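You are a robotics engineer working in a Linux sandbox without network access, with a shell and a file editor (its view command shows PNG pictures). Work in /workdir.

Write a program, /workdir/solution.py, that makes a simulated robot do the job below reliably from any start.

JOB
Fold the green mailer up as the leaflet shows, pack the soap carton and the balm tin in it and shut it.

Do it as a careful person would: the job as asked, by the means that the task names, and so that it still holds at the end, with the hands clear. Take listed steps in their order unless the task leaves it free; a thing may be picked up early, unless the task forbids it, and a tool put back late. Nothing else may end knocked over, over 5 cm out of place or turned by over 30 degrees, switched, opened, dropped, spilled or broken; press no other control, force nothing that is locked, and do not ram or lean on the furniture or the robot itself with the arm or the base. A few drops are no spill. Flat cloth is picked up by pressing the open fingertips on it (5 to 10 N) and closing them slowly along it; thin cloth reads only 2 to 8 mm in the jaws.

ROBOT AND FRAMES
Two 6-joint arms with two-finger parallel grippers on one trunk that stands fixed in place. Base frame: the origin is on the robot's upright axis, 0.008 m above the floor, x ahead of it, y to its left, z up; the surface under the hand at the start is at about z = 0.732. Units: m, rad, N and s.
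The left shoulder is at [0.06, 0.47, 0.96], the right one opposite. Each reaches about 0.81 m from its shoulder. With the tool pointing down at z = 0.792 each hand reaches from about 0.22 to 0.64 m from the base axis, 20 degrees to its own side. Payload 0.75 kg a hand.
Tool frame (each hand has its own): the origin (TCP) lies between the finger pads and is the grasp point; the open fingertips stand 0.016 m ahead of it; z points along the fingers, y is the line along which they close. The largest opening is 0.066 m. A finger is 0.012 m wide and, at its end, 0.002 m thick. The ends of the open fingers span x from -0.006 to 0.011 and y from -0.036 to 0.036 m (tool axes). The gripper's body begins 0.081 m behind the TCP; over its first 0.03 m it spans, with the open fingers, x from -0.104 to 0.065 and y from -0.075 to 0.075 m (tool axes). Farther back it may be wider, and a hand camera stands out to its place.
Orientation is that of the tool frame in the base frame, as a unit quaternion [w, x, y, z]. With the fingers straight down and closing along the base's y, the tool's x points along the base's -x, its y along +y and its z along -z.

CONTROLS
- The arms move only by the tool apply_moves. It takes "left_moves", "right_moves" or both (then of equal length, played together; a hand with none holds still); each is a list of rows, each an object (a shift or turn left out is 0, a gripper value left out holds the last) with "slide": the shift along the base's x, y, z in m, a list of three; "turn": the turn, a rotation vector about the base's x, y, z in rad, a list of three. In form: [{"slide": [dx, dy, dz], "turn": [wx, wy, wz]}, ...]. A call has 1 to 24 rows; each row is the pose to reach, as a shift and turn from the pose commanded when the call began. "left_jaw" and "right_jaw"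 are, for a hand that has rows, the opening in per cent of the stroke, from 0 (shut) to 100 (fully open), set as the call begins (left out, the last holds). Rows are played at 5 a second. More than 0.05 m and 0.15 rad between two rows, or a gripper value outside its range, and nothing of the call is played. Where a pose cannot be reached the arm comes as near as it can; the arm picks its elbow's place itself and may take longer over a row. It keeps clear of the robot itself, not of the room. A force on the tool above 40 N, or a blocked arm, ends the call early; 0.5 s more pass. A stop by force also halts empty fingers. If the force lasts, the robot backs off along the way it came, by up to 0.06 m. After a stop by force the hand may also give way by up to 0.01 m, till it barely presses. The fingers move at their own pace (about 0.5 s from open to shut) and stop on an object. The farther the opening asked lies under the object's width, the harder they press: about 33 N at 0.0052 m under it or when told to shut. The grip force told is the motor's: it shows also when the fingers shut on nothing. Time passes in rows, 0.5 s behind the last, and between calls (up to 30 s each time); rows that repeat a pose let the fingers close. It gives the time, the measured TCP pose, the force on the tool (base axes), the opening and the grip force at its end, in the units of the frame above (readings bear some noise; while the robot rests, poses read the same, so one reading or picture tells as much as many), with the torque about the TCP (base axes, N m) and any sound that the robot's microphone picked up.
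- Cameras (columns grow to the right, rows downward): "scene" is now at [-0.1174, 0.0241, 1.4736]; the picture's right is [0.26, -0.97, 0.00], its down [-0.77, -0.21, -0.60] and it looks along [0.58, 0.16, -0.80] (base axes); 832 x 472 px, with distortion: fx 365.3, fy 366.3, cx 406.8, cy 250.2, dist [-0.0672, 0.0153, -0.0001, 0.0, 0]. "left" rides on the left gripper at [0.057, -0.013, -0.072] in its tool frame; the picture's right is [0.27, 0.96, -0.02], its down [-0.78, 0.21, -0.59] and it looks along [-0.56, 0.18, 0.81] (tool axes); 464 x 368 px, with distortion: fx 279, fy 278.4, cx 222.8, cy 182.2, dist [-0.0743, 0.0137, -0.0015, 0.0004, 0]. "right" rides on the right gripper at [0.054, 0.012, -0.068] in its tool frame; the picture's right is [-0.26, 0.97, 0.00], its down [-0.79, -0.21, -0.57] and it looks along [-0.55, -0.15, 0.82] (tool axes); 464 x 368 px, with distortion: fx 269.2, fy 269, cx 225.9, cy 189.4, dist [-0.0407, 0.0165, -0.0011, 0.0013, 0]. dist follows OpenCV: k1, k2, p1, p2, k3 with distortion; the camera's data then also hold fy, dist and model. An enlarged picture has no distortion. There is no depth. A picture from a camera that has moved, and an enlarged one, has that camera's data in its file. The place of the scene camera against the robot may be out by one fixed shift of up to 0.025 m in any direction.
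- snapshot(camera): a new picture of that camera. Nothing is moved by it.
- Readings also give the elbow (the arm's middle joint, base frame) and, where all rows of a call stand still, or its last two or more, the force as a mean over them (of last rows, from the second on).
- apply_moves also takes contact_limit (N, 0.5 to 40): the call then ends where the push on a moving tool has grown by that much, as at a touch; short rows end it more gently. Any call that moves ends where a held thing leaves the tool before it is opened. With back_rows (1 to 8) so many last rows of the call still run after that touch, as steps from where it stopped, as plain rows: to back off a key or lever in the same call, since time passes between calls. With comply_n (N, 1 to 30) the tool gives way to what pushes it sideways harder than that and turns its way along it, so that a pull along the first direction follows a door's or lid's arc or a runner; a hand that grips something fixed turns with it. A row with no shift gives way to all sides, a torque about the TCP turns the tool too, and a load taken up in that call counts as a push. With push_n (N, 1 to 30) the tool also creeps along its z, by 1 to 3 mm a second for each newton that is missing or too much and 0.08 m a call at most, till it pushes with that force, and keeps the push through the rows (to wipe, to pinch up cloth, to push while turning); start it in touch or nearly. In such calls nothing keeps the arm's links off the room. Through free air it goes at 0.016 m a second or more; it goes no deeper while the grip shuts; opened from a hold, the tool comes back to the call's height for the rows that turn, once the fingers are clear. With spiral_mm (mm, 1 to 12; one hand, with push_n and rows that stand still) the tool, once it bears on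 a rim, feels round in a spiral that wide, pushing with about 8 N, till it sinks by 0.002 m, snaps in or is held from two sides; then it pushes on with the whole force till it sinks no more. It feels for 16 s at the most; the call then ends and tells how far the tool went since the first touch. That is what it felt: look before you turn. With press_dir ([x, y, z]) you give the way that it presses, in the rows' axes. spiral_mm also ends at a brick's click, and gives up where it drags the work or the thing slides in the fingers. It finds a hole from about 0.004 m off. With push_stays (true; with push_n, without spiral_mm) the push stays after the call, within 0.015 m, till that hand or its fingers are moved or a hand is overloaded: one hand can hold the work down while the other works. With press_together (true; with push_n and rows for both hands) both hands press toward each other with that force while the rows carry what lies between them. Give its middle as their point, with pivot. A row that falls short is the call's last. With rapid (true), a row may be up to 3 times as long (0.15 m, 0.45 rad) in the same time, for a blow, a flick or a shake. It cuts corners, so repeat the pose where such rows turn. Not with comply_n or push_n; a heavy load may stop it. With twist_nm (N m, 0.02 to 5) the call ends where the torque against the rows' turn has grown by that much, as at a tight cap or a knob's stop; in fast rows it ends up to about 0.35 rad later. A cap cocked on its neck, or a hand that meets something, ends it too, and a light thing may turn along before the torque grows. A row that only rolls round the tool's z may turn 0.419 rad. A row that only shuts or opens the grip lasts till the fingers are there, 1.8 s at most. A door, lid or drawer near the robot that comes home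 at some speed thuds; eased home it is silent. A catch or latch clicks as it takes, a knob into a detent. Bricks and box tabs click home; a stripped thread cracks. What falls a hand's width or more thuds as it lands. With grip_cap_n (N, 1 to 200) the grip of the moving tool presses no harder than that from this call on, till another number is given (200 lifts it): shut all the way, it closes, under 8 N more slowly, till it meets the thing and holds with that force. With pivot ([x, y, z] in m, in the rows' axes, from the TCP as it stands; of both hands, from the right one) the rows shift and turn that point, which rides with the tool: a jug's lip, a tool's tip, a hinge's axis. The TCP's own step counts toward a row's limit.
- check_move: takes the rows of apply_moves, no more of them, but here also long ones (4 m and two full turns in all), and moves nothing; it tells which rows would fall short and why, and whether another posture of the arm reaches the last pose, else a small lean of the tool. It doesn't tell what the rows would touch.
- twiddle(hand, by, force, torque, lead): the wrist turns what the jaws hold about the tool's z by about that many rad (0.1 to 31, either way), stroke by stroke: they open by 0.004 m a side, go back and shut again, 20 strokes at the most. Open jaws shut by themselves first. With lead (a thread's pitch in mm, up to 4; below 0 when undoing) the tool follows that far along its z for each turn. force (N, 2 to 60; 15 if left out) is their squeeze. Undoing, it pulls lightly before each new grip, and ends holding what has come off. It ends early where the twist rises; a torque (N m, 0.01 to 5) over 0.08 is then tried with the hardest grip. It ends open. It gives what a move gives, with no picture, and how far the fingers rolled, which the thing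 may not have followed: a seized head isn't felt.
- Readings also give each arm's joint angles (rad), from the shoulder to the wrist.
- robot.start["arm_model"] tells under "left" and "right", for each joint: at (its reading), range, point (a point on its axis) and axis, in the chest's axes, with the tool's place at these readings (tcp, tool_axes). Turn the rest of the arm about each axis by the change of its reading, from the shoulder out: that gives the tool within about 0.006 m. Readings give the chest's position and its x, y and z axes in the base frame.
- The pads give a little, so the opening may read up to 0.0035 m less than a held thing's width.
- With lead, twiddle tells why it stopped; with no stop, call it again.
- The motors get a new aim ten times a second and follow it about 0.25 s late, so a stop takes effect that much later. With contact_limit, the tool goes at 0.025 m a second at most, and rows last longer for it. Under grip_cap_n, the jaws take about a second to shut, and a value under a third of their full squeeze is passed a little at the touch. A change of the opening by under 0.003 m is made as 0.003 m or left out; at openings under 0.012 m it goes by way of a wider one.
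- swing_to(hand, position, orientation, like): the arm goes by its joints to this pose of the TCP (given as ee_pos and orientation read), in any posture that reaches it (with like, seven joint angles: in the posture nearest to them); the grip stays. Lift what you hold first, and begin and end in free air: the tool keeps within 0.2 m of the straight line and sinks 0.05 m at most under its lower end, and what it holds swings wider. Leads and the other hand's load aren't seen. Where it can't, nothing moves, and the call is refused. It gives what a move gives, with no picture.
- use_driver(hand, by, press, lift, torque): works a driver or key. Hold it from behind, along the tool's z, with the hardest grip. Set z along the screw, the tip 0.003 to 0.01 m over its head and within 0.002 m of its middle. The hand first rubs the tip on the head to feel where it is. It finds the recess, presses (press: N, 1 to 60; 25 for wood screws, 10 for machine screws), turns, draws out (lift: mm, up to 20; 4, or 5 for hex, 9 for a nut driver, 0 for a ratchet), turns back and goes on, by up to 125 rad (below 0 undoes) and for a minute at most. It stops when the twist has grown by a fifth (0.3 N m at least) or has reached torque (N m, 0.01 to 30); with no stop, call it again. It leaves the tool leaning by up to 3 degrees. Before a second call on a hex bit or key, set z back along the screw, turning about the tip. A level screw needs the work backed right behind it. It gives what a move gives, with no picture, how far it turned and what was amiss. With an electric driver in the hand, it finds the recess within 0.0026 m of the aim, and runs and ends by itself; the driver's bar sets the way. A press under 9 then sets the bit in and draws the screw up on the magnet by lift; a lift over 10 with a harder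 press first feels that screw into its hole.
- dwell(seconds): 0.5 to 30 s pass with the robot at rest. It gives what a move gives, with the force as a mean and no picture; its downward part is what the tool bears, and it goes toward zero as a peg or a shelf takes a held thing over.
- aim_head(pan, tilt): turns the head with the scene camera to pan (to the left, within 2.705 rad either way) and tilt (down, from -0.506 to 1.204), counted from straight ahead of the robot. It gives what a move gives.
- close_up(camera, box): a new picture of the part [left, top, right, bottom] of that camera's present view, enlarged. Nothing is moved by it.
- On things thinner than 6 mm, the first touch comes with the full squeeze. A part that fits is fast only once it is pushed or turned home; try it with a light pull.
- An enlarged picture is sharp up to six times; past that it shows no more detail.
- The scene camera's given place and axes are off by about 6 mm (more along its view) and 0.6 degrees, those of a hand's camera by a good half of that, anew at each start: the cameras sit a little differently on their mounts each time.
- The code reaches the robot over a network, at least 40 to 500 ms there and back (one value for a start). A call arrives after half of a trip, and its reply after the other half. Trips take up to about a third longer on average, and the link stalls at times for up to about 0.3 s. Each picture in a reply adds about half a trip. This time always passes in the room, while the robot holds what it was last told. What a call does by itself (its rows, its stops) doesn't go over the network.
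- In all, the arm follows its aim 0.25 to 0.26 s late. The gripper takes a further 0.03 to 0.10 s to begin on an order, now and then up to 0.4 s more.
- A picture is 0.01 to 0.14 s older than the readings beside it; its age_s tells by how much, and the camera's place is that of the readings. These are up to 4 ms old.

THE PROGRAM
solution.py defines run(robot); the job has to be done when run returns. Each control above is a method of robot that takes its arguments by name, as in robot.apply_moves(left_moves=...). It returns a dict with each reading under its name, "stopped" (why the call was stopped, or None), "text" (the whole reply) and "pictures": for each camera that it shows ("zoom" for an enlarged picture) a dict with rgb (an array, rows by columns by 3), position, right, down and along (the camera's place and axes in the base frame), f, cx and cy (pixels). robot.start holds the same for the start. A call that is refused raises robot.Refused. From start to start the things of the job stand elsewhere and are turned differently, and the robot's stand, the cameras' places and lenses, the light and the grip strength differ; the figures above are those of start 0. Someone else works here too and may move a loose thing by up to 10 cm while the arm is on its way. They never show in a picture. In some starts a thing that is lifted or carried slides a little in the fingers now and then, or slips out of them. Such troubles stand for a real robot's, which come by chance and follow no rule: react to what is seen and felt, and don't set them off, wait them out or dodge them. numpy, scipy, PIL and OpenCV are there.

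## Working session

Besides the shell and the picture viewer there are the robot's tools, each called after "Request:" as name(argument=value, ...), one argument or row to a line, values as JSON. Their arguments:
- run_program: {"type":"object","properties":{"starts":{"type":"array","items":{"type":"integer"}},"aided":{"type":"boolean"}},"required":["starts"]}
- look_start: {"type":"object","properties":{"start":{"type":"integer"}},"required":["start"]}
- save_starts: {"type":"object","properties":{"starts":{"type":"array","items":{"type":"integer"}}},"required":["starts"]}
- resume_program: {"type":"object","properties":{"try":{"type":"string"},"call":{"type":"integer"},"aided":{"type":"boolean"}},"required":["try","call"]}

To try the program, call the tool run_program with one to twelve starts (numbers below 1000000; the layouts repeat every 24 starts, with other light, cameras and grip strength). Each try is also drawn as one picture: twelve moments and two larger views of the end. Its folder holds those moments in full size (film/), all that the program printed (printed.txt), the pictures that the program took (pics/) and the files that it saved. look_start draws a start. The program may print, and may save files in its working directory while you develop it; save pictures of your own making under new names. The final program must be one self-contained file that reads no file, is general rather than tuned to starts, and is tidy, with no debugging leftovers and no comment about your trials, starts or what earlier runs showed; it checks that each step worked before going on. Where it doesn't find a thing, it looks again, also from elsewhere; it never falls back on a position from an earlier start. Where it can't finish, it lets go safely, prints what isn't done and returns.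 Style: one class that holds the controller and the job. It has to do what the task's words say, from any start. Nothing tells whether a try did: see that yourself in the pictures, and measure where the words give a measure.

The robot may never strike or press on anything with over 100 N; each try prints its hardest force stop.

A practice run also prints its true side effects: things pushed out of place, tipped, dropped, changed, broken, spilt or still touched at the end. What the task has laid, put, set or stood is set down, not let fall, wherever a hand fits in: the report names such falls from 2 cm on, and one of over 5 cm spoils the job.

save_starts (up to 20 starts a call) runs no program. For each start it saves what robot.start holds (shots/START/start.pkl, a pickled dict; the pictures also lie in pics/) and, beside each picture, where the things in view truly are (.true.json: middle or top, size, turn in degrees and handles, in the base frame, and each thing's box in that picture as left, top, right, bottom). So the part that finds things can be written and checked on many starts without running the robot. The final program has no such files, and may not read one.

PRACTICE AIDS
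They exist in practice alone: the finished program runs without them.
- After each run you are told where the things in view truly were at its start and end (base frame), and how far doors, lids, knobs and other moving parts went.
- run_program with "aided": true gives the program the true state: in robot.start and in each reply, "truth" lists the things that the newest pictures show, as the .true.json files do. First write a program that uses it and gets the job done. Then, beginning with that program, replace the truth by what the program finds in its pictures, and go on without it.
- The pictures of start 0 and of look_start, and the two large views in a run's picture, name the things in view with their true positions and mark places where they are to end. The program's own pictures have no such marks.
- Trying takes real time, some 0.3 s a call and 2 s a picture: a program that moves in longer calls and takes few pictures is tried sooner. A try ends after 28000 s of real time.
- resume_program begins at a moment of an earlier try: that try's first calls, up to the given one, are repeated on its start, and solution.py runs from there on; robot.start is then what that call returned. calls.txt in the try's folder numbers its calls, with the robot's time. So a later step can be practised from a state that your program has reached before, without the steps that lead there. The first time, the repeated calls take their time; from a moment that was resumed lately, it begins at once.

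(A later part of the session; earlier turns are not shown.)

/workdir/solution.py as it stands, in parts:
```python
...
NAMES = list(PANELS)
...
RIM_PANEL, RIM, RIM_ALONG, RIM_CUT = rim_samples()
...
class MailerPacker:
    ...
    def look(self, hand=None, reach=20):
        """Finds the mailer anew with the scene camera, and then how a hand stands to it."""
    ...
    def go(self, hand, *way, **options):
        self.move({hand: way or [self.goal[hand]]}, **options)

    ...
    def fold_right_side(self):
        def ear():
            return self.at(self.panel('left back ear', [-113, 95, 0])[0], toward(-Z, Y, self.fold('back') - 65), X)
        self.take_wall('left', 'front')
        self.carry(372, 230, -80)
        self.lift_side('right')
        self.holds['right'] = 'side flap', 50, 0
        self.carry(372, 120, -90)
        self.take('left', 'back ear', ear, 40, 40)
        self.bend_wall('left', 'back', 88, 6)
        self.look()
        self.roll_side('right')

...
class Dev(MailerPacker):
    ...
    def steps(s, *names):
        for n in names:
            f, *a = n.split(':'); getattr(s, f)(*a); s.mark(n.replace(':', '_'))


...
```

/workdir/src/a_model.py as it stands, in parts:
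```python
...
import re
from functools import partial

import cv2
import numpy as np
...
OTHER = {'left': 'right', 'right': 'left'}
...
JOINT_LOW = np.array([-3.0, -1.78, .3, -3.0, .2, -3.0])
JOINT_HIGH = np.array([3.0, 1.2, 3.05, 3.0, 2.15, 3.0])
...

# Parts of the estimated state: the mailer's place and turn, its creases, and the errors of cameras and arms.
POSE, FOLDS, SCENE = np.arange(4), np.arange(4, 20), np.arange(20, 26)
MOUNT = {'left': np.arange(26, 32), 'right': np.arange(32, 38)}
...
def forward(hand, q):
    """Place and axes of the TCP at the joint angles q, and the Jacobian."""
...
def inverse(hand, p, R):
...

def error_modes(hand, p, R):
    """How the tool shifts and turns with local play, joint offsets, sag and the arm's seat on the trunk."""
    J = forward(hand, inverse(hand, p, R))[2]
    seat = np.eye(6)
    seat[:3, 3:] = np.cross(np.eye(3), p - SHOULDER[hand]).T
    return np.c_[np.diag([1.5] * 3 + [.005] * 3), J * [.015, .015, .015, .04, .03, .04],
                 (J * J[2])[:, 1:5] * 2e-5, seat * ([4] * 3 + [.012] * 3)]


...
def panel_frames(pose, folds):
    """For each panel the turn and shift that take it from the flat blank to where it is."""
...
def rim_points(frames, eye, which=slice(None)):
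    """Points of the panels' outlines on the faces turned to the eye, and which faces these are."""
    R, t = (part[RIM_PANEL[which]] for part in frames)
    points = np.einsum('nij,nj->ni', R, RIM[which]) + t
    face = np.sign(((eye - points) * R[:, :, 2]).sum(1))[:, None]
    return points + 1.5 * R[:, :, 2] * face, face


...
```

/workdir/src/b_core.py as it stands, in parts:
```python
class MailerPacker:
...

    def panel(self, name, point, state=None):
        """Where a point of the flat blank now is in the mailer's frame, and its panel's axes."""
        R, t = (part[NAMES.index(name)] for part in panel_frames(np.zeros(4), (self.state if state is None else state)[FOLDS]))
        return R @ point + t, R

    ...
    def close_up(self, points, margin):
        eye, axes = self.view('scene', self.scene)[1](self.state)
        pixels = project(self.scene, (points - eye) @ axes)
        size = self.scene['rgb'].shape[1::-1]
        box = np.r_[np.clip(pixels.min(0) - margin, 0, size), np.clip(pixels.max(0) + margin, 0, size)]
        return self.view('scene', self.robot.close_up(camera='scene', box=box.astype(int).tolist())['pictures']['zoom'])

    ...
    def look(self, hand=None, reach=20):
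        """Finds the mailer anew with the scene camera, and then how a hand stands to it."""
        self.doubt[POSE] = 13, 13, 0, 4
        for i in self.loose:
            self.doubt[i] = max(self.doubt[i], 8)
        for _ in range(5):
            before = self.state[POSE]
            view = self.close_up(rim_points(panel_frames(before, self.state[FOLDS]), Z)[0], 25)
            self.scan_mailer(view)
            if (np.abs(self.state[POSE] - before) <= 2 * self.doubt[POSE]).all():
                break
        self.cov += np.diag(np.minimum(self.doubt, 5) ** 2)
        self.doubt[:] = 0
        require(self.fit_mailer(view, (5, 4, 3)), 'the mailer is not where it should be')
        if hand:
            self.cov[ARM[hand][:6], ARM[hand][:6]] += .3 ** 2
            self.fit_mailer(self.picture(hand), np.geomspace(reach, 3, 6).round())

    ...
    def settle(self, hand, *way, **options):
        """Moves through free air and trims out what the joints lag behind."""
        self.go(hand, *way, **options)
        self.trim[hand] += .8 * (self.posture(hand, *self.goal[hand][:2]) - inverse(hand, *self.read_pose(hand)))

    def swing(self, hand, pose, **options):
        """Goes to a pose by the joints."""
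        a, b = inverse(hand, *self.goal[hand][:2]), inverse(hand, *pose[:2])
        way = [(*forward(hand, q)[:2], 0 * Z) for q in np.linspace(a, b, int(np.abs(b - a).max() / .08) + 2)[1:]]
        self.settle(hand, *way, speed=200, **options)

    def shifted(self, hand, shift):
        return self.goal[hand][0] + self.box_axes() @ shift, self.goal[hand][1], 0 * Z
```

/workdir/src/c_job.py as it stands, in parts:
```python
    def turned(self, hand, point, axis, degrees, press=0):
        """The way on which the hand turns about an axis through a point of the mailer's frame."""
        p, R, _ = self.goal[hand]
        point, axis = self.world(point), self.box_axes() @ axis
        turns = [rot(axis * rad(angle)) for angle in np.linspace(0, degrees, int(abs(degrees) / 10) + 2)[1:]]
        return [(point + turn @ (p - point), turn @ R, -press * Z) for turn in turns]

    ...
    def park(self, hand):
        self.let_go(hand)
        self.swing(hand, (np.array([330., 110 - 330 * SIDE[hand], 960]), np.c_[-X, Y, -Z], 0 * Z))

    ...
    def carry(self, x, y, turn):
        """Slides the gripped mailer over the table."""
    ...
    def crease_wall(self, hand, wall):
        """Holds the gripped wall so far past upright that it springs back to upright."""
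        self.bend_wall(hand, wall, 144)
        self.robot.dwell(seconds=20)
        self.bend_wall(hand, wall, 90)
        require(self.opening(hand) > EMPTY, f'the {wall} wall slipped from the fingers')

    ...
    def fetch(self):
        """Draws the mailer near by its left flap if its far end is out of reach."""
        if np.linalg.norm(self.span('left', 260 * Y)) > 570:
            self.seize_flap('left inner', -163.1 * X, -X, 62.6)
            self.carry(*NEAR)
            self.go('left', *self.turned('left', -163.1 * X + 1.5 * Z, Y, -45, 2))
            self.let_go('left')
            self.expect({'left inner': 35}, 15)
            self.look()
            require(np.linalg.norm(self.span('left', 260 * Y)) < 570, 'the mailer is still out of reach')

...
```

```bash
cd /workdir && cat src/z_dev.py dry.py; ls src src/* jobs 2>/dev/null; cat lg sh.py
```

```text
import pickle, base64, zlib, traceback
SHORT = {'left': 'L', 'right': 'R', 'front': 'f', 'back': 'b', 'wall': '', 'ear': 'E', 'outer': 'o', 'inner': 'i', 'top': 't', 'lid': 'lid', 'wing': 'W', 'tuck': 'tuck', 'flap': ''}
short = lambda n: ''.join(SHORT[w] for w in n.replace('lid wing', 'wing').split())
KEEP = 'state cov goal command joints drift trim'.split()


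class Spy:
    def __init__(s, robot):
        s.r = robot; s.n = 0; s.T = {}; s.now = {}; s.start = robot.start; s.Refused = robot.Refused; s.note(robot.start)

    def note(s, r):
        if r.get('truth'): s.now = {}
        for t in r.get('truth', []):
            s.T[t['name']] = t
            if 'now' in t and 'mailer' in t['name']: s.now[short(t['name'][13:])] = t['now']

    def __getattr__(s, name):
        def f(**k):
            r = getattr(s.r, name)(**k); s.n += 1; s.note(r); return r
        return f


class Dev(MailerPacker):
    verbose = True; only = ()

    def __init__(s, robot):
        spy = Spy(robot); s.log = open('log.txt', 'w'); s.rec = []
        if SAVED:
            s.__dict__.update(pickle.loads(zlib.decompress(base64.b64decode(SAVED)))); s.robot = spy; spy.n = s.calls
        else:
            super().__init__(spy)

    def P(s, *a): print(s.robot.n, *a, file=s.log, flush=True)

    def mark(s, name):
        s.calls = s.robot.n; d = {k: v for k, v in s.__dict__.items() if k not in ('robot', 'log', 'rec')}
        d['scene'] = dict(s.scene, rgb=s.scene['rgb'] * 0); d['reading'] = dict(s.reading, pictures={}, truth=[], arm_model=0)
        open(f'mark_{name}.txt', 'w').write(base64.b64encode(zlib.compress(pickle.dumps(d))).decode()); s.P('=====', name)

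    def truth(s):
        m = s.robot.T.get('green mailer')
        if not m: return ''
        return 'M%d,%d,%d,t%d ' % (m['centre'][0] * 1000, m['centre'][1] * 1000, m['yaw'], m['tilt']) + ' '.join(f'{k}={v:.0f}' for k, v in sorted(s.robot.now.items()) if abs(v) >= 3 and not (k[0] in 'LR' and k[1] != 'W' and s.fold({'L': 'left', 'R': 'right'}[k[0]] + ' inner') > 98))

    def move(s, ways, **k):
        try: super().move(ways, **k)
        finally:
            f = lambda v: ','.join('%d' % round(x) for x in v); t = ''
            for h in ways:
                p, R = s.true_pose(h); c, C, _ = s.goal[h]; a = s.local(p + R @ FINGERTIP)
                t += f"{h[0]} {f(a)} e{f(a - s.local(c + C @ FINGERTIP))} F{f(s.reading[h + '_contact_force'] @ s.box_axes())} w{s.opening(h):.1f} g{s.reading[h + '_grasp_force']:.0f} "
            extra = ['!' + l[:170] for l in s.reading['text'].split('\n') if any(w in l for w in ('sound', 'stopped', 'short', 'heard', 'click', 'reach'))]
            who = [f.name for f in traceback.extract_stack()[::-1] if f.name not in ('move', 'go', 'settle')][0]
            s.P(who, t + s.truth(), *extra)

    def update(s, *a):
        s.fits = super().update(*a); return s.fits

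    def fit_mailer(s, view, reaches):
        tips = lambda: np.array([s.local(p + R @ FINGERTIP) for p, R in map(s.true_pose, SIDE)])
        t0 = tips(); ok = super().fit_mailer(view, reaches); frames = panel_frames(s.state[POSE], s.state[FOLDS]); pic, place, parts = view
        eye, axes = place(s.state); im = pic['rgb'][..., ::-1].copy()
        for uv in rim_in_view(pic, frames, eye, axes)[1]: cv2.circle(im, tuple(np.int32(uv + .5)), 1, (0, 0, 255), -1)
        for uv in find_edges(pic, frames, eye, axes, 3)[1]: cv2.circle(im, tuple(np.int32(uv + .5)), 1, (255, 0, 0), -1)
        cv2.imwrite(f'fit_{s.robot.n:03d}.jpg', im)
        head = ('fit' if ok else '!NOFIT') + f' {s.fits.sum()}/{len(s.fits)}'
        if len(parts) > 6: s.P('hand' + head, (tips() - t0)[int(parts[0] > 30)].round(1)); return ok
        s.rec.append(dict(n=s.robot.n, pic=dict(pic, rgb=cv2.imencode('.jpg', pic['rgb'])[1]), eye=eye, axes=axes, after=s.state.copy(), now=dict(s.robot.now), before=getattr(s, 'pre', None)))
        m = s.robot.T.get('green mailer'); off = ''
        if m: off = 'off %.0f,%.0f,%.0f,%.0f t%d' % (*(np.r_[np.array(m['centre']) * 1000 - 1.5 * Z, m['yaw']] - s.state[POSE]), m['tilt'])
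        now = s.robot.now
        s.P(head, '%.0f,%.0f,%.0f,%.0f' % tuple(s.state[POSE]), off,
            ' '.join(f'{short(n)}={s.fold(n):.0f}' + (f'(#{now[short(n)]:.0f})' if abs(now.get(short(n), s.fold(n)) - s.fold(n)) > 6 else '') for n in CREASE if max(abs(s.fold(n)), abs(now.get(short(n), 0))) >= 4 and (CREASE[n] in s.loose or s.fold(n) == 0)))
        return ok

    def scan_mailer(s, view):
        s.pre = s.state.copy(), s.doubt.copy(); super().scan_mailer(view)

    def peek(s):
        s.close_up(np.array([s.world(np.array(p)) for p in ((-170, -80, 0), (170, -80, 0), (-170, 80, 150), (170, 80, 150))]), 5)

    def steps(s, *names):
        for n in names:
            f, *a = n.split(':'); getattr(s, f)(*a); s.mark(n.replace(':', '_'))


def run(robot):
    np.set_printoptions(precision=2, suppress=True, linewidth=200)
    d = Dev(robot)
    try: job(d)
    except RuntimeError as e: d.P('!ERR', e)
    except Exception: d.P('!', traceback.format_exc()[-700:])
    finally: pickle.dump(d.rec, open('rec.pkl', 'wb'))
"kinematic dry run: python3 dry.py START"
import sys,json,os,itertools,pickle; sys.path.insert(0,'/workdir'); os.chdir('/workdir/tmp')
import solution as S; from solution import *
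PARTS=np.array([((-25,20),(-75,75),(90,115)),((-108,-62),(-23,23),(115,160)),((45,65),(-22,22),(88,108)),((-62,25),(-35,35),(113,240)),((-25,27),(-60,60),(50,90)),((-12,15),(-40,40),(15,50))],float)
PARTS[:,2]=16-PARTS[:,2,::-1]
PP=[np.array(list(itertools.product(*[np.linspace(a,b,max(2,int((b-a)/8))) for a,b in B]))) for B in PARTS]; PTS=np.vstack(PP); BODY=np.vstack(PP[:4])
dist=lambda P,parts:min(np.linalg.norm(P-np.clip(P,B[:,0],B[:,1]),axis=1).min() for B in parts)
class Dry:
    Refused=KeyError
    def __init__(s,i):
        s.start=pickle.load(open(f'/workdir/shots/{i}/start.pkl','rb')); s.start['truth']=json.load(open(f'/workdir/shots/{i}/pics/000_scene.true.json'))['things']; s.moved=False; s.swinging=False; s.c={}
    def apply_moves(s,**k):
        d=s.d; s.moved=True; r=dict(d.reading)
        for h in SIDE:
            if h+'_moves' not in k: continue
            rows=k[h+'_moves']; p0=d.command[h][0]-1000*np.array(rows[-1]['slide']); R0=rot(rows[-1]['turn']).T@d.command[h][1]; w={}; q0=inverse(h,p0,R0); o=d.goal[OTHER[h]]
            for row in rows:
                p,R=p0+1000*np.array(row['slide'])-7*Z,rot(row['turn'])@R0; q=inverse(h,p,R); P=BODY@R.T+p
                for j in range(6):
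                    if not JOINT_LOW[j]<q[j]<JOINT_HIGH[j]: w[f'q{j}']=round(q[j],2)
                if abs(q-q0).max()>.5: w['jump']=1
                q0=q
                if np.any((P[:,0]<180)&(P[:,2]<843)): w['deck']=1
                if P[:,2].min()<d.state[2]+8: w['table']=round(P[:,2].min()-d.state[2])
                g=dist((PTS[::3]@R.T+p-o[0])@o[1],PARTS)
                if g<15: w['hands']=min(round(g),w.get('hands',99))
                if s.swinging:
                    card=rim_points(panel_frames(d.state[POSE],d.state[FOLDS]),Z)[0]; g=dist((card-p)@R,np.r_[PARTS,[[(-5,12),(-30,30),(0,16)]]])
                    if g<10: w['card']=min(round(g),w.get('card',99))
                if h=='right' and np.any((P[:,1]<10)&(P[:,2]<d.state[2]+36)): w['items']=1
            if w: print('\n',d.robot.n+1,[f.name for f in traceback.extract_stack()[::-1] if f.name not in('move','go','settle','apply_moves','f','sw','swing')][0],h,{a:float(b) for a,b in w.items()},np.degrees(q).round())
            p,R,_=forward(h,d.posture(h,*d.goal[h][:2])); r[h+'_ee_pos']=p/1000; r[h+'_orientation']=np.roll(Rotation.from_matrix(R).as_quat(),1)
            if h+'_jaw' in k: r[h+'_gripper_width']=max(.002,k[h+'_jaw']*.00066)
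        return r
    def __getattr__(s,n):
        return lambda **k:dict(s.d.reading,pictures=dict(s.start['pictures'],zoom=s.start['pictures']['scene']))
S.STIFFNESS*=1e6; r=Dry(int(sys.argv[1])); d=r.d=Dev(r); fit=d.fit_mailer
d.look=lambda *a,**k:True; S.require=lambda *a:None; d.dry=True; d.mark=lambda n:print("=",n,end=" ")
def sw(*a,**k):
    r.swinging=True; Dev.swing(d,*a,**k); r.swinging=False
d.swing=sw
job(d); print('calls',d.robot.n)
src/a_model.py
src/b_core.py
src/c_job.py
src/d_job.py
src/z_dev.py

jobs:
a1.py
j1.py
j10.py
j11.py
j12.py
j13.py
j14.py
j15.py
j16.py
j17.py
j18.py
j19.py
j2.py
j20.py
j21.py
j22.py
j23.py
j3.py
j4.py
j5.py
j6.py
j7.py
j8.py
j9.py
none.py

src:
a_model.py
b_core.py
c_job.py
d_job.py
z_dev.py
#!/bin/bash
d=$(ls -d /workdir/runs/${2:-*}_* | sort | tail -1); cut -c1-${1:-190} $d/log.txt
"sh.py RUN|last PATTERN cols width [slice]"
import sys,glob,os,cv2; sys.path.insert(0,'/workdir/dev'); from sheet import sheet
d=sorted(glob.glob('/workdir/runs/'+('*' if sys.argv[1]=='last' else sys.argv[1]+'_*')))[-1]
fs=sorted(glob.glob(d+'/'+{'fit':'fit_*','zoom':'pics/*zoom*.png','pics':'pics/*.png','film':'film/*'}.get(sys.argv[2],sys.argv[2])))
if len(sys.argv)>5: fs=eval('fs['+sys.argv[5]+']') if ':' in sys.argv[5] else [fs[int(k)] for k in sys.argv[5].split(',')]
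sheet([cv2.imread(f) for f in fs],int(sys.argv[3]),int(sys.argv[4]),labels=[os.path.basename(f)[:-4] for f in fs])
```

```bash
cd /workdir && cat jobs/a1.py jobs/j17.py; grep -n "def margin" -A14 src_old/*.py; ./mk a1; python3 dry.py 10
```

```text
def job(d):
    d.steps(*'calibrate fetch lift_back fold_front fold_back fold_ear:left:back fold_ear:left:front fold_ear:right:back fold_ear:right:front fold_right_side fold_left_side'.split())
    d.let_go('right'); d.carry(335, 108, -60); d.park('left'); d.park('right'); d.look(); d.mark('tray')
    d.steps(*'fold_tuck fold_wing:left fold_wing:right shut'.split())
def pack(d, name, x):
    t = d.robot.T[name]; top = d.local(np.array([*t['centre'][:2], t['foot_top_z'][1]]) * 1000 - [9, 2, 2]); width = t['size'][1] * 1000
    G = lambda point, ahead: d.at(point + 3 * ahead, toward(-Z, ahead, 18), np.cross(ahead, Z))
    turns = [t['yaw'], t['yaw'] + 180] if 'soap' in name else [0, 30, 60, 90]
    ahead = max((rot(Z * rad(a - d.state[3])) @ X for a in turns), key=lambda a: d.margin('right', G(top, a)))
    d.swing('right', G(top + 90 * Z, ahead), jaws=STROKE)
    d.settle('right', G(top + 20 * Z, ahead)); d.go('right', G(top - 13 * Z, ahead), speed=50)
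    d.jaws('right', 0)
    d.go('right', G(top + 70 * Z, ahead)); h = t['size'][2] * 1000 + 3
    d.swing('right', G(x * X - 8 * Y + 100 * Z, Y))
    d.go('right', G(x * X + 40 * Z, Y), G(x * X + 2 * Y + (h - 14) * Z, Y), speed=40); d.peek()
    d.jaws('right', width + 6); d.withdraw('right', 85, 5); d.P(d.robot.T[name])
    if 'soap' in name:
        d.go('right', G(25 * X - 20 * Y + 75 * Z, Y), jaws=0)
        d.go('right', G(25 * X + 12 * Z, Y), G(-8 * X + 12 * Z, Y), G(12 * Z, Y), speed=50); d.withdraw('right', 85, 5)


def hold_lid(d, hand):
    p, R = d.panel('lid', np.array([35 * SIDE[hand], 210, 0]))
    G = lambda b: d.at(p + b * Z, -Z, -SIDE[hand] * Y)
    d.swing(hand, G(100), jaws=STROKE); d.look('scene', hand)
    d.settle(hand, G(85)); d.go(hand, G(0), speed=60); d.jaws(hand, 0)


def fold_wing(d, hand, most):
    side = SIDE[hand] * X
    hinge, axes = d.panel('lid', 81.8 * side + 178 * Y); inward = axes[:, 2]
    pose = lambda angle, radius=40: d.at(hinge + radius * toward(side, inward, angle) + 4 * toward(side, inward, angle - 90), toward(-side, -Z, 25), np.cross(side, Z))
    p, R, force = pose(-25, 45)
    d.swing(hand, (p - 70 * R[:, 2], R, force), jaws=0)
    d.settle(hand, (p - 35 * R[:, 2], R, force))
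    d.go(hand, pose(-25, 45), *map(pose, np.linspace(0, most, 11)), speed=70); d.peek()
    d.robot.dwell(seconds=8)
    d.go(hand, *map(pose, np.linspace(most, 60, 6)), pose(35, 110), speed=70)
    d.expect({hand + ' wing': .6 * most})


def job(d):
    d.cheat = not hasattr(d, 'dry'); d.only = 'LW RW lid tuck'.split()
    pack(d, 'soap carton', -15); pack(d, 'balm tin', 26); d.mark('packed')
    d.verbose = False
    d.go('right', d.shifted('right', 150 * X + 30 * Z)); hold_lid(d, 'left'); d.carry('left', 350, 110, -85); d.look(); d.verbose = True
    fold_wing(d, 'right', 148); d.verbose = False
    d.jaws('left', 50); d.withdraw('left', 90, 5); d.go('left', d.shifted('left', -170 * X))
    d.go('right', d.shifted('right', 100 * Z)); hold_lid(d, 'right'); d.verbose = True
    fold_wing(d, 'left', 148); d.mark('wings')
src_old/c_job.py:1:    def margin(self, hand, pose):
src_old/c_job.py-2-        """How far the joints stay from their ends at this pose."""
src_old/c_job.py-3-        q = inverse(hand, *pose[:2])
src_old/c_job.py-4-        return min((q - JOINT_LOW).min(), (JOINT_HIGH - q).min())
src_old/c_job.py-5-
src_old/c_job.py-6-    def radial(self, hand, point):
src_old/c_job.py-7-        """The level direction, in the mailer's axes, from the hand's shoulder to a point."""
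src_old/c_job.py-8-        return unit((point - self.local(SHOULDER[hand])) * [1, 1, 0])
src_old/c_job.py-9-
src_old/c_job.py-10-    # The job
src_old/c_job.py-11-
src_old/c_job.py-12-    def calibrate(self):
src_old/c_job.py-13-        if not self.seek_mailer(np.arange(-180, 180, 8)):
src_old/c_job.py-14-            raise RuntimeError('the mailer was not found')
src_old/c_job.py-15-        for hand in SIDE:
= calibrate 
 50 fetch left {'table': 7.0} [ 22.  32. 146. -72.  46.  88.]

 51 jaws left {'table': 7.0} [ 22.  32. 146. -72.  46.  88.]
= fetch = lift_back = fold_front 
 152 park left {'card': 0.0} [ -6. -14. 124.   0.  68.  -7.]

 153 bend_wall right {'deck': 1.0, 'table': 6.0} [ 78.  64.  61. -82.  50.  48.]
= fold_back 
 159 take right {'card': 0.0} [ 65.  44.  70.  22.  26. -37.]
= fold_ear_left_back = fold_ear_left_front 
 183 sweep right {'card': 0.0} [ 45.  48.  70.  48.  36. -74.]

 185 sweep right {'q1': 1.22} [ 66.  70.  34. -26.  36.  39.]

 187 sweep right {'q1': 1.22} [ 51.  36.  93.  66.  23. -88.]
= fold_ear_right_back = fold_ear_right_front 
 197 lift_side left {'q5': 3.13} [   0.   32.  147. -100.   64.  179.]

 200 lift_side left {'q5': 3.01} [-19.  18. 144. -98.  35. 154.]

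 204 take left {'card': 0.0} [-47.  13. 117.  26.  36. 114.]
= fold_right_side 
 221 lift_side left {'card': 1.0} [ -9.  22. 123. -26.  57.  82.]
= fold_left_side 
 241 withdraw left {'hands': 0.0} [ -72.   14.  113.   29.   59. -119.]

 242 park left {'hands': 7.0, 'card': 0.0} [ -9. -12. 124.   1.  68. -11.]
= tray 
 245 take left {'card': 0.0} [ -69.   15.  114.   28.   59. -114.]
= fold_tuck = fold_wing_left = fold_wing_right = shut calls 307
```

View /workdir/start0/pics/000_scene.png

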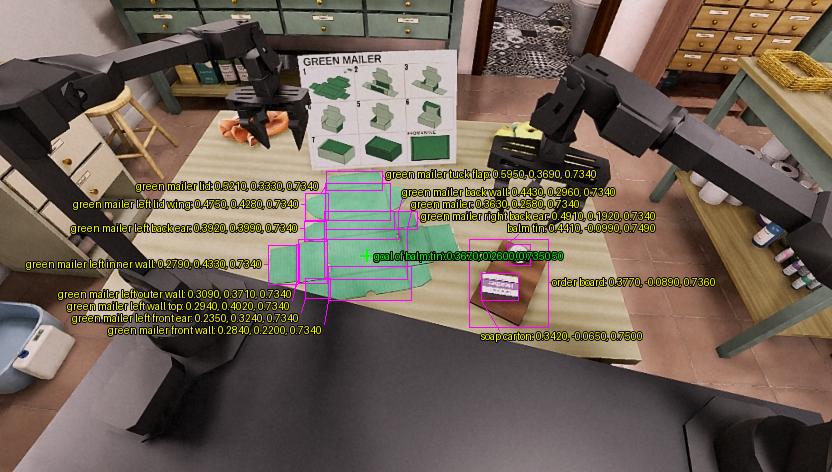

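```bash
cd /workdir && grep -ln "def lift_side" jobs/*.py src_old/*; grep -n "def lift_side" -A18 src_old/*.py | cut -d- -f3- | head -40; cat jobs/j16.py | head -60
```

```text
src_old/c_job.py
src_old/c_job.py:162:    def lift_side(self, hand):
        """The other hand tips the mailer, so that this one gets under the side flap and bends it up."""
        side, vise = SIDE[hand] * X, OTHER[hand]
        level = self.goal[vise]
        self.swing(hand, self.side_pose(hand, 255 * side + 70 * Z, 28, 0), jaws=0)
        self.go(vise, *self.turned(vise, -93 * side, np.cross(side, Z), 15))
        self.settle(hand, self.side_pose(hand, 225 * side + 35 * Z, 28, 0))
        self.go(hand, self.under_side(hand, 20), speed=60)
        self.go(vise, level, speed=40)
        self.go(hand, self.under_side(hand, 35), self.under_side(hand, 50), speed=60)
        self.go(hand, self.under_side(hand, 60, 35, STROKE), self.under_side(hand, 75, 45, STROKE), jaws=STROKE)

    def roll_side(self, hand):
        """Stands a side wall up, rolls its inner half over the ears and pinches it there."""
        side = SIDE[hand] * X
        way = [self.side_pose(hand, 88 * side + 66 * Z + 38 * toward(Z, -side, angle), slope, STROKE)
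               for angle, slope in ((30, 65), (60, 78), (90, 90), (115, 90))]
        self.go(hand, self.under_side(hand, 90, 55, STROKE), *way, self.side_pose(hand, 57 * side + 32 * Z, 90, STROKE), speed=45)
        for gap, height in ((54, 20), (44, 13), (30, 13), (14, 13), (0, 13)):
def job(d):
    d.cheat = not hasattr(d, 'dry'); d.only = 'Li Lo Lt b f LbE LfE LW lid'.split()
    d.jaws('left', 30); d.withdraw('left', 80, 30)
    d.go('left', d.shifted('left', -120 * X))
    d.expect({'back': 88, 'front': 88, 'right outer': 90, 'right top': 81, 'right inner': 99, 'right front ear': 90, 'right back ear': 90}, spread=1, shift=8); d.look('scene', 'right')
    P = lambda z: d.side_pose('right', 90 * X + 35 * Z + z * toward(Z, -Y, 25), 90, 0)
    d.settle('right', P(70), jaws=40); d.go('right', P(0), speed=60); d.jaws('right', 0); d.carry('right', 372, 120, -90); d.look(); d.mark('rvise')
    d.lift_side('left'); d.peek(); d.mark('leftup')
    d.roll_side('left'); d.mark('lpinch')
    d.jaws('left', 30); d.withdraw('left', 80, 20); d.go('left', d.shifted('left', -80 * X)); d.peek(); d.mark('lside')
```

```bash
cd /workdir && python3 - <<'E'
import re
p='src/a_model.py'; s=open(p).read()
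s=s.replace("from functools import partial\n","from functools import partial\nfrom itertools import product\n")
s=s.replace("\n# Parts of the estimated","""HULL = np.array([((-5, 12), (-30, 30), (0, 16)), ((-12, 15), (-40, 40), (-34, 0)), ((-25, 27), (-60, 60), (-74, -34)),
                 ((-25, 20), (-75, 75), (-99, -74)), ((45, 65), (-22, 22), (-92, -72)),
                 ((-108, -62), (-23, 23), (-144, -99)), ((-62, 25), (-35, 35), (-224, -97))], float)
HULL_POINTS = np.array([point for box in HULL for point in product(*(np.linspace(a, b, 2 + int(b - a) // 40) for a, b in box))])

# Parts of the estimated""")
s=s.replace("def error_modes(",'''def slack(q):
    """How far the joints stay from their ends."""
    return np.minimum(q - JOINT_LOW, JOINT_HIGH - q).min()


def error_modes(''')
open(p,'w').write(s)
p='src/b_core.py'; s=open(p).read()
a=s.index("    def swing("); b=s.index("    def shifted(")
s=s[:a]+'''    def room(self, hand, poses):
        """How far the hand at each of these poses stays from the mailer and from the other hand."""
        p, R, _ = self.goal[OTHER[hand]]
        things = np.r_[self.outline()[::2], HULL_POINTS @ R.T + p]
        points = np.array([(things - p) @ R for p, R, _ in poses])[:, :, None]
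        return np.linalg.norm(points - np.clip(points, HULL[..., 0], HULL[..., 1]), axis=3).min((1, 2))

    def swing(self, hand, pose, **options):
        """Goes to a pose by the joints, rising first and sinking last where something is in the way."""
        def joints(rises):
            ends = [inverse(hand, p + rise * Z, R) for (p, R, _), rise in zip([self.goal[hand]] * 2 + [pose] * 2, (0, *rises, 0))]
            return np.vstack([np.linspace(a, b, int(np.abs(b - a).max() / .08 + .9), False) for a, b in zip(ends, ends[1:])] + ends[3:])

        def cost(rises):
            way = joints(rises)
            lack = np.maximum(0, 25 - self.room(hand, [forward(hand, q) for q in way]))
            return lack @ lack + sum(rises) - 1e4 * min(0, slack(way))
        way = joints(min(product((0, 60, 130), repeat=2), key=cost))
        self.settle(hand, *[(*forward(hand, q)[:2], 0 * Z) for q in way], speed=200, **options)

'''+s[b:]
s=s.replace('''    def panel(self, name''','''    def outline(self):
        return rim_points(panel_frames(self.state[POSE], self.state[FOLDS]), Z)[0]

    def panel(self, name''')
s=s.replace("self.close_up(rim_points(panel_frames(before, self.state[FOLDS]), Z)[0], 25)","self.close_up(self.outline(), 25)")
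open(p,'w').write(s)
E
sed -i "s/d.let_go('right'); d.carry(335, 108, -60); d.park('left'); d.park('right')/d.park('right'); d.carry(335, 108, -60); d.park('left')/" jobs/a1.py
./mk a1; time python3 dry.py 10 | grep -v '^$'
for c in "372, 230, -72" "372, 230, -88" "372, 230, -95" "395, 230, -80" "395, 215, -88"; do echo "== $c"; ./mk a1; sed -i "s/372, 230, -80/$c/" solution.py; python3 dry.py 10 | sed -n '/fold_ear_right_front/,/fold_right_side/p' | grep -v '^$'; done
```

```text
= calibrate 
 50 fetch left {'table': 7.0} [ 22.  32. 146. -72.  46.  88.]
 51 jaws left {'table': 7.0} [ 22.  32. 146. -72.  46.  88.]
= fetch = lift_back = fold_front 
 152 park left {'card': 0.0} [ -6. -14. 124.   0.  68.  -7.]
 153 bend_wall right {'deck': 1.0, 'table': 6.0} [ 78.  64.  61. -82.  50.  48.]
= fold_back = fold_ear_left_back = fold_ear_left_front 
 185 sweep right {'q1': 1.22} [ 66.  70.  34. -26.  36.  39.]
 187 sweep right {'q1': 1.22} [ 51.  36.  93.  66.  23. -88.]
= fold_ear_right_back = fold_ear_right_front 
 197 lift_side left {'q5': 3.13} [   0.   32.  147. -100.   64.  179.]
 200 lift_side left {'q5': 3.01} [-19.  18. 144. -98.  35. 154.]
 204 take left {'card': 0.0} [-47.  13. 117.  26.  36. 114.]
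= fold_right_side 
 221 lift_side left {'card': 2.0} [-12.   7. 119. -22.  66.  76.]
= fold_left_side = tray = fold_tuck = fold_wing_left = fold_wing_right = shut calls 307
== 372, 230, -72
= fold_ear_right_back = fold_ear_right_front 
 197 lift_side left {'q5': 3.13} [   0.   32.  147. -100.   64.  179.]
 200 lift_side left {'q5': 3.01} [-19.  18. 144. -98.  35. 154.]
 204 take left {'card': 0.0} [-47.  13. 117.  26.  36. 114.]
= fold_right_side 
== 372, 230, -88
= fold_ear_right_back = fold_ear_right_front 
 197 lift_side left {'q5': 3.13} [   0.   32.  147. -100.   64.  179.]
 200 lift_side left {'q5': 3.01} [-19.  18. 144. -98.  35. 154.]
 204 take left {'card': 0.0} [-47.  13. 117.  26.  36. 114.]
= fold_right_side 
== 372, 230, -95
= fold_ear_right_back = fold_ear_right_front 
 197 lift_side left {'q5': 3.13} [   0.   32.  147. -100.   64.  179.]
 200 lift_side left {'q5': 3.01} [-19.  18. 144. -98.  35. 154.]
 204 take left {'card': 0.0} [-47.  13. 117.  26.  36. 114.]
= fold_right_side 
== 395, 230, -80
= fold_ear_right_back = fold_ear_right_front 
 197 lift_side left {'q5': 3.13} [   0.   32.  147. -100.   64.  179.]
 200 lift_side left {'q5': 3.01} [-19.  18. 144. -98.  35. 154.]
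 204 take left {'card': 0.0} [-47.  13. 117.  26.  36. 114.]
= fold_right_side 
== 395, 215, -88
= fold_ear_right_back = fold_ear_right_front 
 197 lift_side left {'q5': 3.13} [   0.   32.  147. -100.   64.  179.]
 200 lift_side left {'q5': 3.01} [-19.  18. 144. -98.  35. 154.]
 204 take left {'card': 0.0} [-47.  13. 117.  26.  36. 114.]
= fold_right_side 
real	0m9.102s
user	0m8.892s
sys	0m0.638s
```

```bash
cd /workdir && sed -i 's/python3 -m py_compile solution.py/python3 -m py_compile solution.py; rm -rf __pycache__/' mk && sed -i 's/\[330., 110 - 330 \* SIDE\[hand\], 960\]/[330., 110 - 370 * SIDE[hand], 980]/' src/c_job.py && python3 - <<'E'
p='dry.py'; s=open(p).read()
s=s.replace("if g<10: w['card']=min(round(g),w.get('card',99))","""if g<10:
                        D=np.linalg.norm(((card-p)@R)[:,None]-np.clip(((card-p)@R)[:,None],HULL[...,0],HULL[...,1]),axis=2); i,j=np.unravel_index(D.argmin(),D.shape); key=f'{NAMES[RIM_PANEL[i]]}/hull{j}'; w[key]=w.get(key,[])+[f'{rows.index(row)+1}/{len(rows)}:{g:.0f}']""").replace("{a:float(b) for a,b in w.items()}","{a:' '.join(b) if type(b)==list else float(b) for a,b in w.items()}").replace("import sys,","import sys; sys.dont_write_bytecode=True\nimport sys,")
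open(p,'w').write(s)
E
./mk a1; python3 dry.py 10 | grep -v '^$'
for c in "372, 230, -72" "372, 230, -88" "372, 230, -95" "395, 230, -80" "395, 215, -88"; do echo "== $c"; ./mk a1; sed -i "s/372, 230, -80/$c/" solution.py; python3 dry.py 10 | sed -n '/fold_ear_right_front/,/fold_right_side/p' | grep -v '^$' | grep -v '^='; done
```

```text
= calibrate 
 50 fetch left {'table': 7.0} [ 22.  32. 146. -72.  46.  88.]
 51 jaws left {'table': 7.0} [ 22.  32. 146. -72.  46.  88.]
= fetch = lift_back = fold_front 
 152 park left {'tuck/hull2': '1/24:0 2/24:0 3/24:10'} [-12. -10. 119.   0.  70.  29.]
 154 bend_wall right {'deck': 1.0, 'table': 6.0} [ 78.  64.  61. -82.  50.  48.]
= fold_back = fold_ear_left_back = fold_ear_left_front 
 186 sweep right {'q1': 1.22} [ 66.  70.  34. -26.  36.  39.]
 188 sweep right {'q1': 1.22} [ 51.  36.  93.  66.  23. -88.]
= fold_ear_right_back = fold_ear_right_front 
 198 lift_side left {'q5': 3.13} [   0.   32.  147. -100.   64.  179.]
 201 lift_side left {'q5': 3.01} [-19.  18. 144. -98.  35. 154.]
 205 take left {'tuck/hull4': '20/21:2 21/21:0'} [-47.  13. 117.  26.  36. 114.]
= fold_right_side 
 222 lift_side left {'tuck/hull2': '2/24:7 3/24:5 6/24:5 7/24:2 8/24:6', 'tuck/hull1': '4/24:4 5/24:5'} [-12.   7. 119. -22.  66.  76.]
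= fold_left_side = tray = fold_tuck = fold_wing_left = fold_wing_right = shut calls 309
== 372, 230, -72
 198 lift_side left {'q5': -3.04, 'jump': 1.0} [  -5.   32.  154. -115.   67. -174.]
 201 lift_side left {'q5': 3.04, 'jump': 1.0} [ -24.   17.  147. -116.   32.  160.]
 205 take left {'tuck/hull4': '20/21:2 21/21:0'} [-47.  13. 117.  26.  36. 114.]
== 372, 230, -88
 198 lift_side left {'q5': 3.01} [  3.  32. 140. -86.  65. 172.]
 205 take left {'tuck/hull4': '20/21:2 21/21:0'} [-47.  13. 117.  26.  36. 114.]
== 372, 230, -95
 205 take left {'tuck/hull4': '20/21:2 21/21:0'} [-47.  13. 117.  26.  36. 114.]
== 395, 230, -80
 198 lift_side left {'q5': 3.05} [  0.  32. 143. -98.  64. 175.]
 205 take left {'tuck/hull4': '20/21:2 21/21:0'} [-47.  13. 117.  26.  36. 114.]
== 395, 215, -88
 205 take left {'tuck/hull4': '20/21:2 21/21:0'} [-47.  13. 117.  26.  36. 114.]
```

```bash
cd /workdir && sed -i 's/372, 230, -80/385, 225, -90/; s/1.5 \* Z, Y, -45, 2/1.5 * Z, Y, -42, 2/; s/self.bend_wall(hand, wall, 144)/self.bend_wall(hand, wall, 142)/' src/c_job.py && ./mk a1; python3 dry.py 10 | grep -v '^$' | grep -v '^='
```

```text
 152 park left {'tuck/hull2': '1/24:0 2/24:0 3/24:10'} [-12. -10. 119.   0.  70.  29.]
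 154 bend_wall right {'deck': 1.0} [ 77.  63.  62. -80.  48.  48.]
 186 sweep right {'q1': 1.22} [ 66.  70.  34. -26.  36.  39.]
 188 sweep right {'q1': 1.22} [ 51.  36.  93.  66.  23. -88.]
 205 take left {'tuck/hull4': '20/21:2 21/21:0'} [-47.  13. 117.  26.  36. 114.]
 222 lift_side left {'tuck/hull2': '2/24:7 3/24:5 6/24:5 7/24:2 8/24:6', 'tuck/hull1': '4/24:4 5/24:5'} [-12.   7. 119. -22.  66.  76.]
```

Request:
run_program(
  starts=[10],
  aided=true,
)

```text
start 10: the program ran to its end; ended at 126 s after 68 calls; force stops 1, the hardest at 59 N; side effects: none; picture: runs/062_start10/film.png
truly, at the start (base frame, m): green mailer middle [0.331, 0.165, 0.737], turned -88.0 degrees; soap carton middle [0.331, -0.12, 0.755], turned 168.0 degrees; green mailer inside top [0.335, 0.165, 0.738], turned -88.0 degrees; balm tin middle [0.357, -0.193, 0.754], turned -92.0 degrees; order board middle [0.344, -0.174, 0.74], turned -168.0 degrees; green mailer right inner wall middle [0.337, -0.029, 0.737], turned to 0.0 degrees (shut 90.0, open 0.0); green mailer right wall top middle [0.336, 0.005, 0.737], turned to 0.0 degrees (shut 90.0, open 0.0); green mailer left outer wall middle [0.327, 0.29, 0.737], turned to -0.0 degrees (shut 90.0, open 0.0); green mailer left back ear middle [0.414, 0.283, 0.737], turned to 0.0 degrees (shut 90.0, open 0.0); green mailer back wall middle [0.419, 0.168, 0.737], turned to -0.0 degrees (shut 90.0, open 0.0); green mailer right outer wall middle [0.335, 0.04, 0.737], turned to -0.0 degrees (shut 90.0, open 0.0); green mailer left wall top middle [0.326, 0.325, 0.737], turned to 0.0 degrees (shut 90.0, open 0.0); green mailer left front ear middle [0.241, 0.277, 0.737], turned to -0.0 degrees (shut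 90.0, open 0.0); green mailer front wall middle [0.243, 0.163, 0.737], turned to 0.0 degrees (shut 90.0, open 0.0); green mailer left inner wall middle [0.325, 0.359, 0.737], turned to 0.0 degrees (shut 90.0, open 0.0); green mailer right front ear middle [0.248, 0.048, 0.737], turned to -0.0 degrees (shut 90.0, open 0.0)
truly, at the end (base frame, m): green mailer middle [0.296, 0.23, 0.737], turned -85.0 degrees; soap carton middle [0.331, -0.12, 0.755], turned 168.0 degrees; green mailer inside top [0.3, 0.23, 0.739], turned -85.0 degrees; balm tin middle [0.357, -0.193, 0.754], turned -92.0 degrees; green mailer left inner wall middle [0.282, 0.413, 0.761], turned to 48.9 degrees (shut 90.0, open 0.0); green mailer left wall top middle [0.284, 0.389, 0.738], turned to -0.5 degrees (shut 90.0, open 0.0); green mailer left outer wall middle [0.286, 0.355, 0.737], turned to 0.8 degrees (shut 90.0, open 0.0); green mailer left back ear middle [0.374, 0.352, 0.737], turned to 0.1 degrees (shut 90.0, open 0.0); green mailer left front ear middle [0.201, 0.338, 0.737], turned to 0.0 degrees (shut 90.0, open 0.0); green mailer left lid wing middle [0.462, 0.349, 0.737], turned to 0.6 degrees (shut 90.0, open 0.0); green mailer back wall middle [0.384, 0.237, 0.737], turned to -0.2 degrees (shut 90.0, open 0.0); green mailer front wall middle [0.209, 0.223, 0.737], turned to 0.3 degrees (shut 90.0, open 0.0); green mailer lid middle [0.47, 0.244, 0.737], turned to 0.2 degrees (shut 90.0, open 0.0); order board middle [0.344, -0.174, 0.74], turned -168.0 degrees; green mailer right outer wall middle [0.306, 0.105, 0.737], turned to 0.2 degrees (shut 90.0, open 0.0); green mailer right back ear middle [0.392, 0.122, 0.737], turned to 0.3 degrees (shut 90.0, open 0.0)
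truly, parts that move: green mailer right inner wall turns from 90 (shut) to 0 (open) degrees: 0 at the start, 0 to 0 on the way, 0 at the end; green mailer right wall top turns from 90 (shut) to 0 (open) degrees: 0 at the start, 0 to 0 on the way, 0 at the end; green mailer left outer wall turns from 90 (shut) to 0 (open) degrees: -0 at the start, -0.8 to 0.8 on the way, 0.8 at the end; green mailer left back ear turns from 90 (shut) to 0 (open) degrees: 0 at the start, 0 to 0.1 on the way, 0.1 at the end; green mailer back wall turns from 90 (shut) to 0 (open) degrees: -0 at the start, -0.6 to -0 on the way, -0.2 at the end; green mailer right outer wall turns from 90 (shut) to 0 (open) degrees: -0 at the start, -0 to 0.4 on the way, 0.2 at the end; green mailer left wall top turns from 90 (shut) to 0 (open) degrees: 0 at the start, -4.2 to 4.5 on the way, -0.5 at the end; green mailer left front ear turns from 90 (shut) to 0 (open) degrees: -0 at the start, -0 to 0.2 on the way, 0 at the end
```

```bash
cd /workdir && ./lg 170 | grep -E '!|=====| fit' | tail -50
```

```text
1 fit 234/257 335,173,734,-89 off -4,-8,1,1 t0 
2 fit 231/242 332,173,735,-89 off -1,-8,1,1 t0 
4 fit 233/242 317,156,728,-89 off 14,9,7,1 t0 
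7 fit 205/213 321,160,729,-88 off 10,5,7,0 t0 
10 fit 199/206 318,163,731,-88 off 13,2,4,0 t0 
14 fit 216/223 319,162,731,-88 off 12,3,4,0 t0 
18 fit 183/189 318,162,732,-89 off 13,3,4,1 t0 
21 fit 184/194 321,165,734,-88 off 10,0,2,0 t0 
24 fit 167/177 321,165,734,-88 off 10,0,2,0 t0 
26 ===== calibrate
28 fit 233/241 321,165,733,-88 off 10,-0,2,0 t0 
37 fit 229/234 319,166,733,-88 off 10,-0,3,0 t0 Li=25
46 fit 229/231 317,165,733,-88 off 9,-0,3,0 t0 Li=40
55 fit 224/231 316,165,733,-89 off 9,-0,3,-0 t0 Li=55
68 jaws l -150,1,16 e0,0,0 F-2,1,3 w27.0 g0 M296,230,-85,t0 Li=49 !stopped in row 1 (left hand): the force on the tool passed its limit at 59 N (the readings are from aft
68 !ERR stopped in row 1 (left hand): the force on the tool passed its limit at 59 N (the readings are from after the stop); the commanded pose is now the measured one
```

```bash
cd /workdir && ./lg 150 | tail -18; python3 sh.py last film 4 400
```

```text
51 lift_flap l -174,-2,17 e3,-2,-4 F-3,-5,10 w29.4 g2 M325,168,-89,t0 Li=100 Lt=4
53 lift_flap l -179,1,30 e-3,1,1 F4,6,-5 w65.6 g0 M329,162,-88,t0 Li=56
54 lift_flap l -192,1,73 e1,1,0 F6,9,-5 w65.9 g0 M325,165,-89,t0 Li=56
55 fit 224/231 316,165,733,-89 off 9,-0,3,-0 t0 Li=55
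56 handfit 67/67 [-0.1  0.1  0. ]
57 seize_flap l -192,0,13 e1,0,0 F2,3,5 w65.9 g0 M325,165,-89,t0 Li=56
58 seize_flap l -193,1,3 e1,1,0 F0,-1,19 w65.9 g0 M325,165,-89,t0 Li=56
59 seize_flap l -187,1,4 e0,1,1 F-5,-6,20 w53.2 g0 M325,165,-89,t0 Li=56
60 seize_flap l -182,1,4 e-1,1,1 F-6,-6,23 w43.5 g0 M326,166,-89,t0 Li=56
61 seize_flap l -177,1,4 e-1,1,1 F-3,-3,22 w33.2 g0 M326,166,-89,t0 Li=59
62 seize_flap l -173,1,4 e-1,1,1 F-7,-9,24 w24.6 g0 M326,166,-89,t0 Li=67
63 seize_flap l -166,1,4 e0,1,1 F-7,-8,24 w12.2 g0 M326,166,-89,t0 Li=78
64 seize_flap l -163,2,4 e-3,2,1 F-5,-4,26 w5.4 g9 M326,166,-89,t0 Li=90
65 jaws l -163,2,4 e-3,2,1 F-7,-6,28 w4.6 g29 M326,166,-89,t0 Li=95
66 carry l -157,3,5 e3,3,2 F5,7,0 w1.9 g30 M301,231,-84,t0 Li=87
67 fetch l -163,0,3 e-1,0,-1 F2,-5,10 w1.9 g30 M295,235,-86,t0 Li=49
68 jaws l -150,1,16 e0,0,0 F-2,1,3 w27.0 g0 M296,230,-85,t0 Li=49 !stopped in row 1 (left hand): the force on the tool passed its limit at 59 N (the r
68 !ERR stopped in row 1 (left hand): the force on the tool passed its limit at 59 N (the readings are from after the stop); the commanded pose is now
```

View /workdir/tmp/m.png

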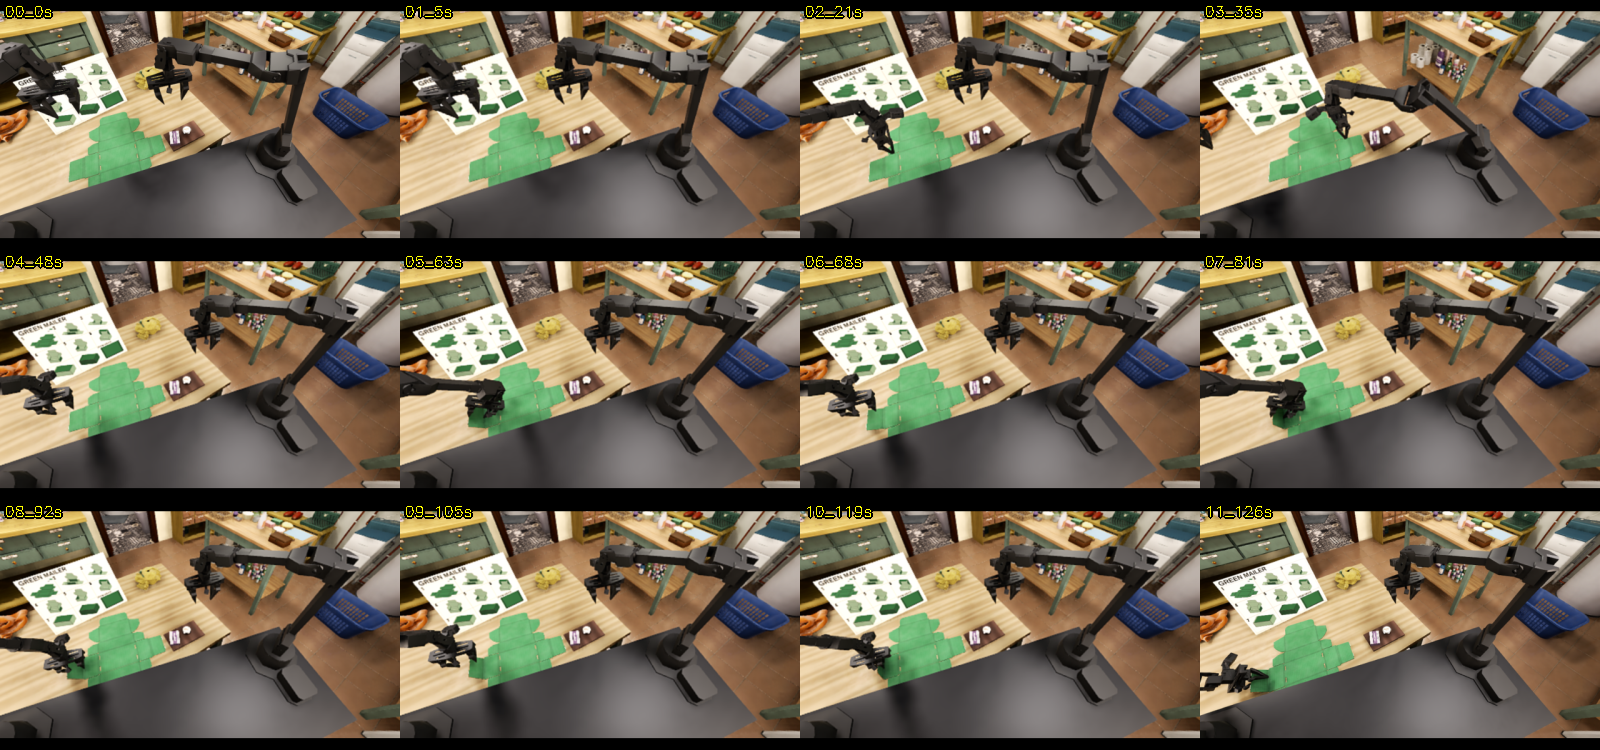

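```bash
cd /workdir && python3 - <<'E'
p='src/c_job.py'; s=open(p).read()
s=s.replace("            self.go('left', *self.turned('left', -163.1 * X + 1.5 * Z, Y, -42, 2))\n","").replace("{'left inner': 35}, 15","{'left inner': 55}")
open(p,'w').write(s)
E
cat > jobs/a1.py <<'E'
def tray(d):
    d.park('right'); d.carry(335, 108, -60); d.park('left'); d.look()
Dev.tray = tray
ALL = 'calibrate fetch lift_back fold_front fold_back fold_ear:left:back fold_ear:left:front fold_ear:right:back fold_ear:right:front fold_right_side fold_left_side tray fold_tuck fold_wing:left fold_wing:right shut'.split()
def job(d):
    d.steps(*ALL[[n.replace(':', '_') for n in ALL].index(FROM) + 1 if FROM else 0:])
E
sed -i 's|^python3 -m py_compile|echo "FROM=\x27$3\x27" >> solution.py\npython3 -m py_compile|' mk; ./mk a1 062 calibrate
```

```text
062_start10 call 26
```

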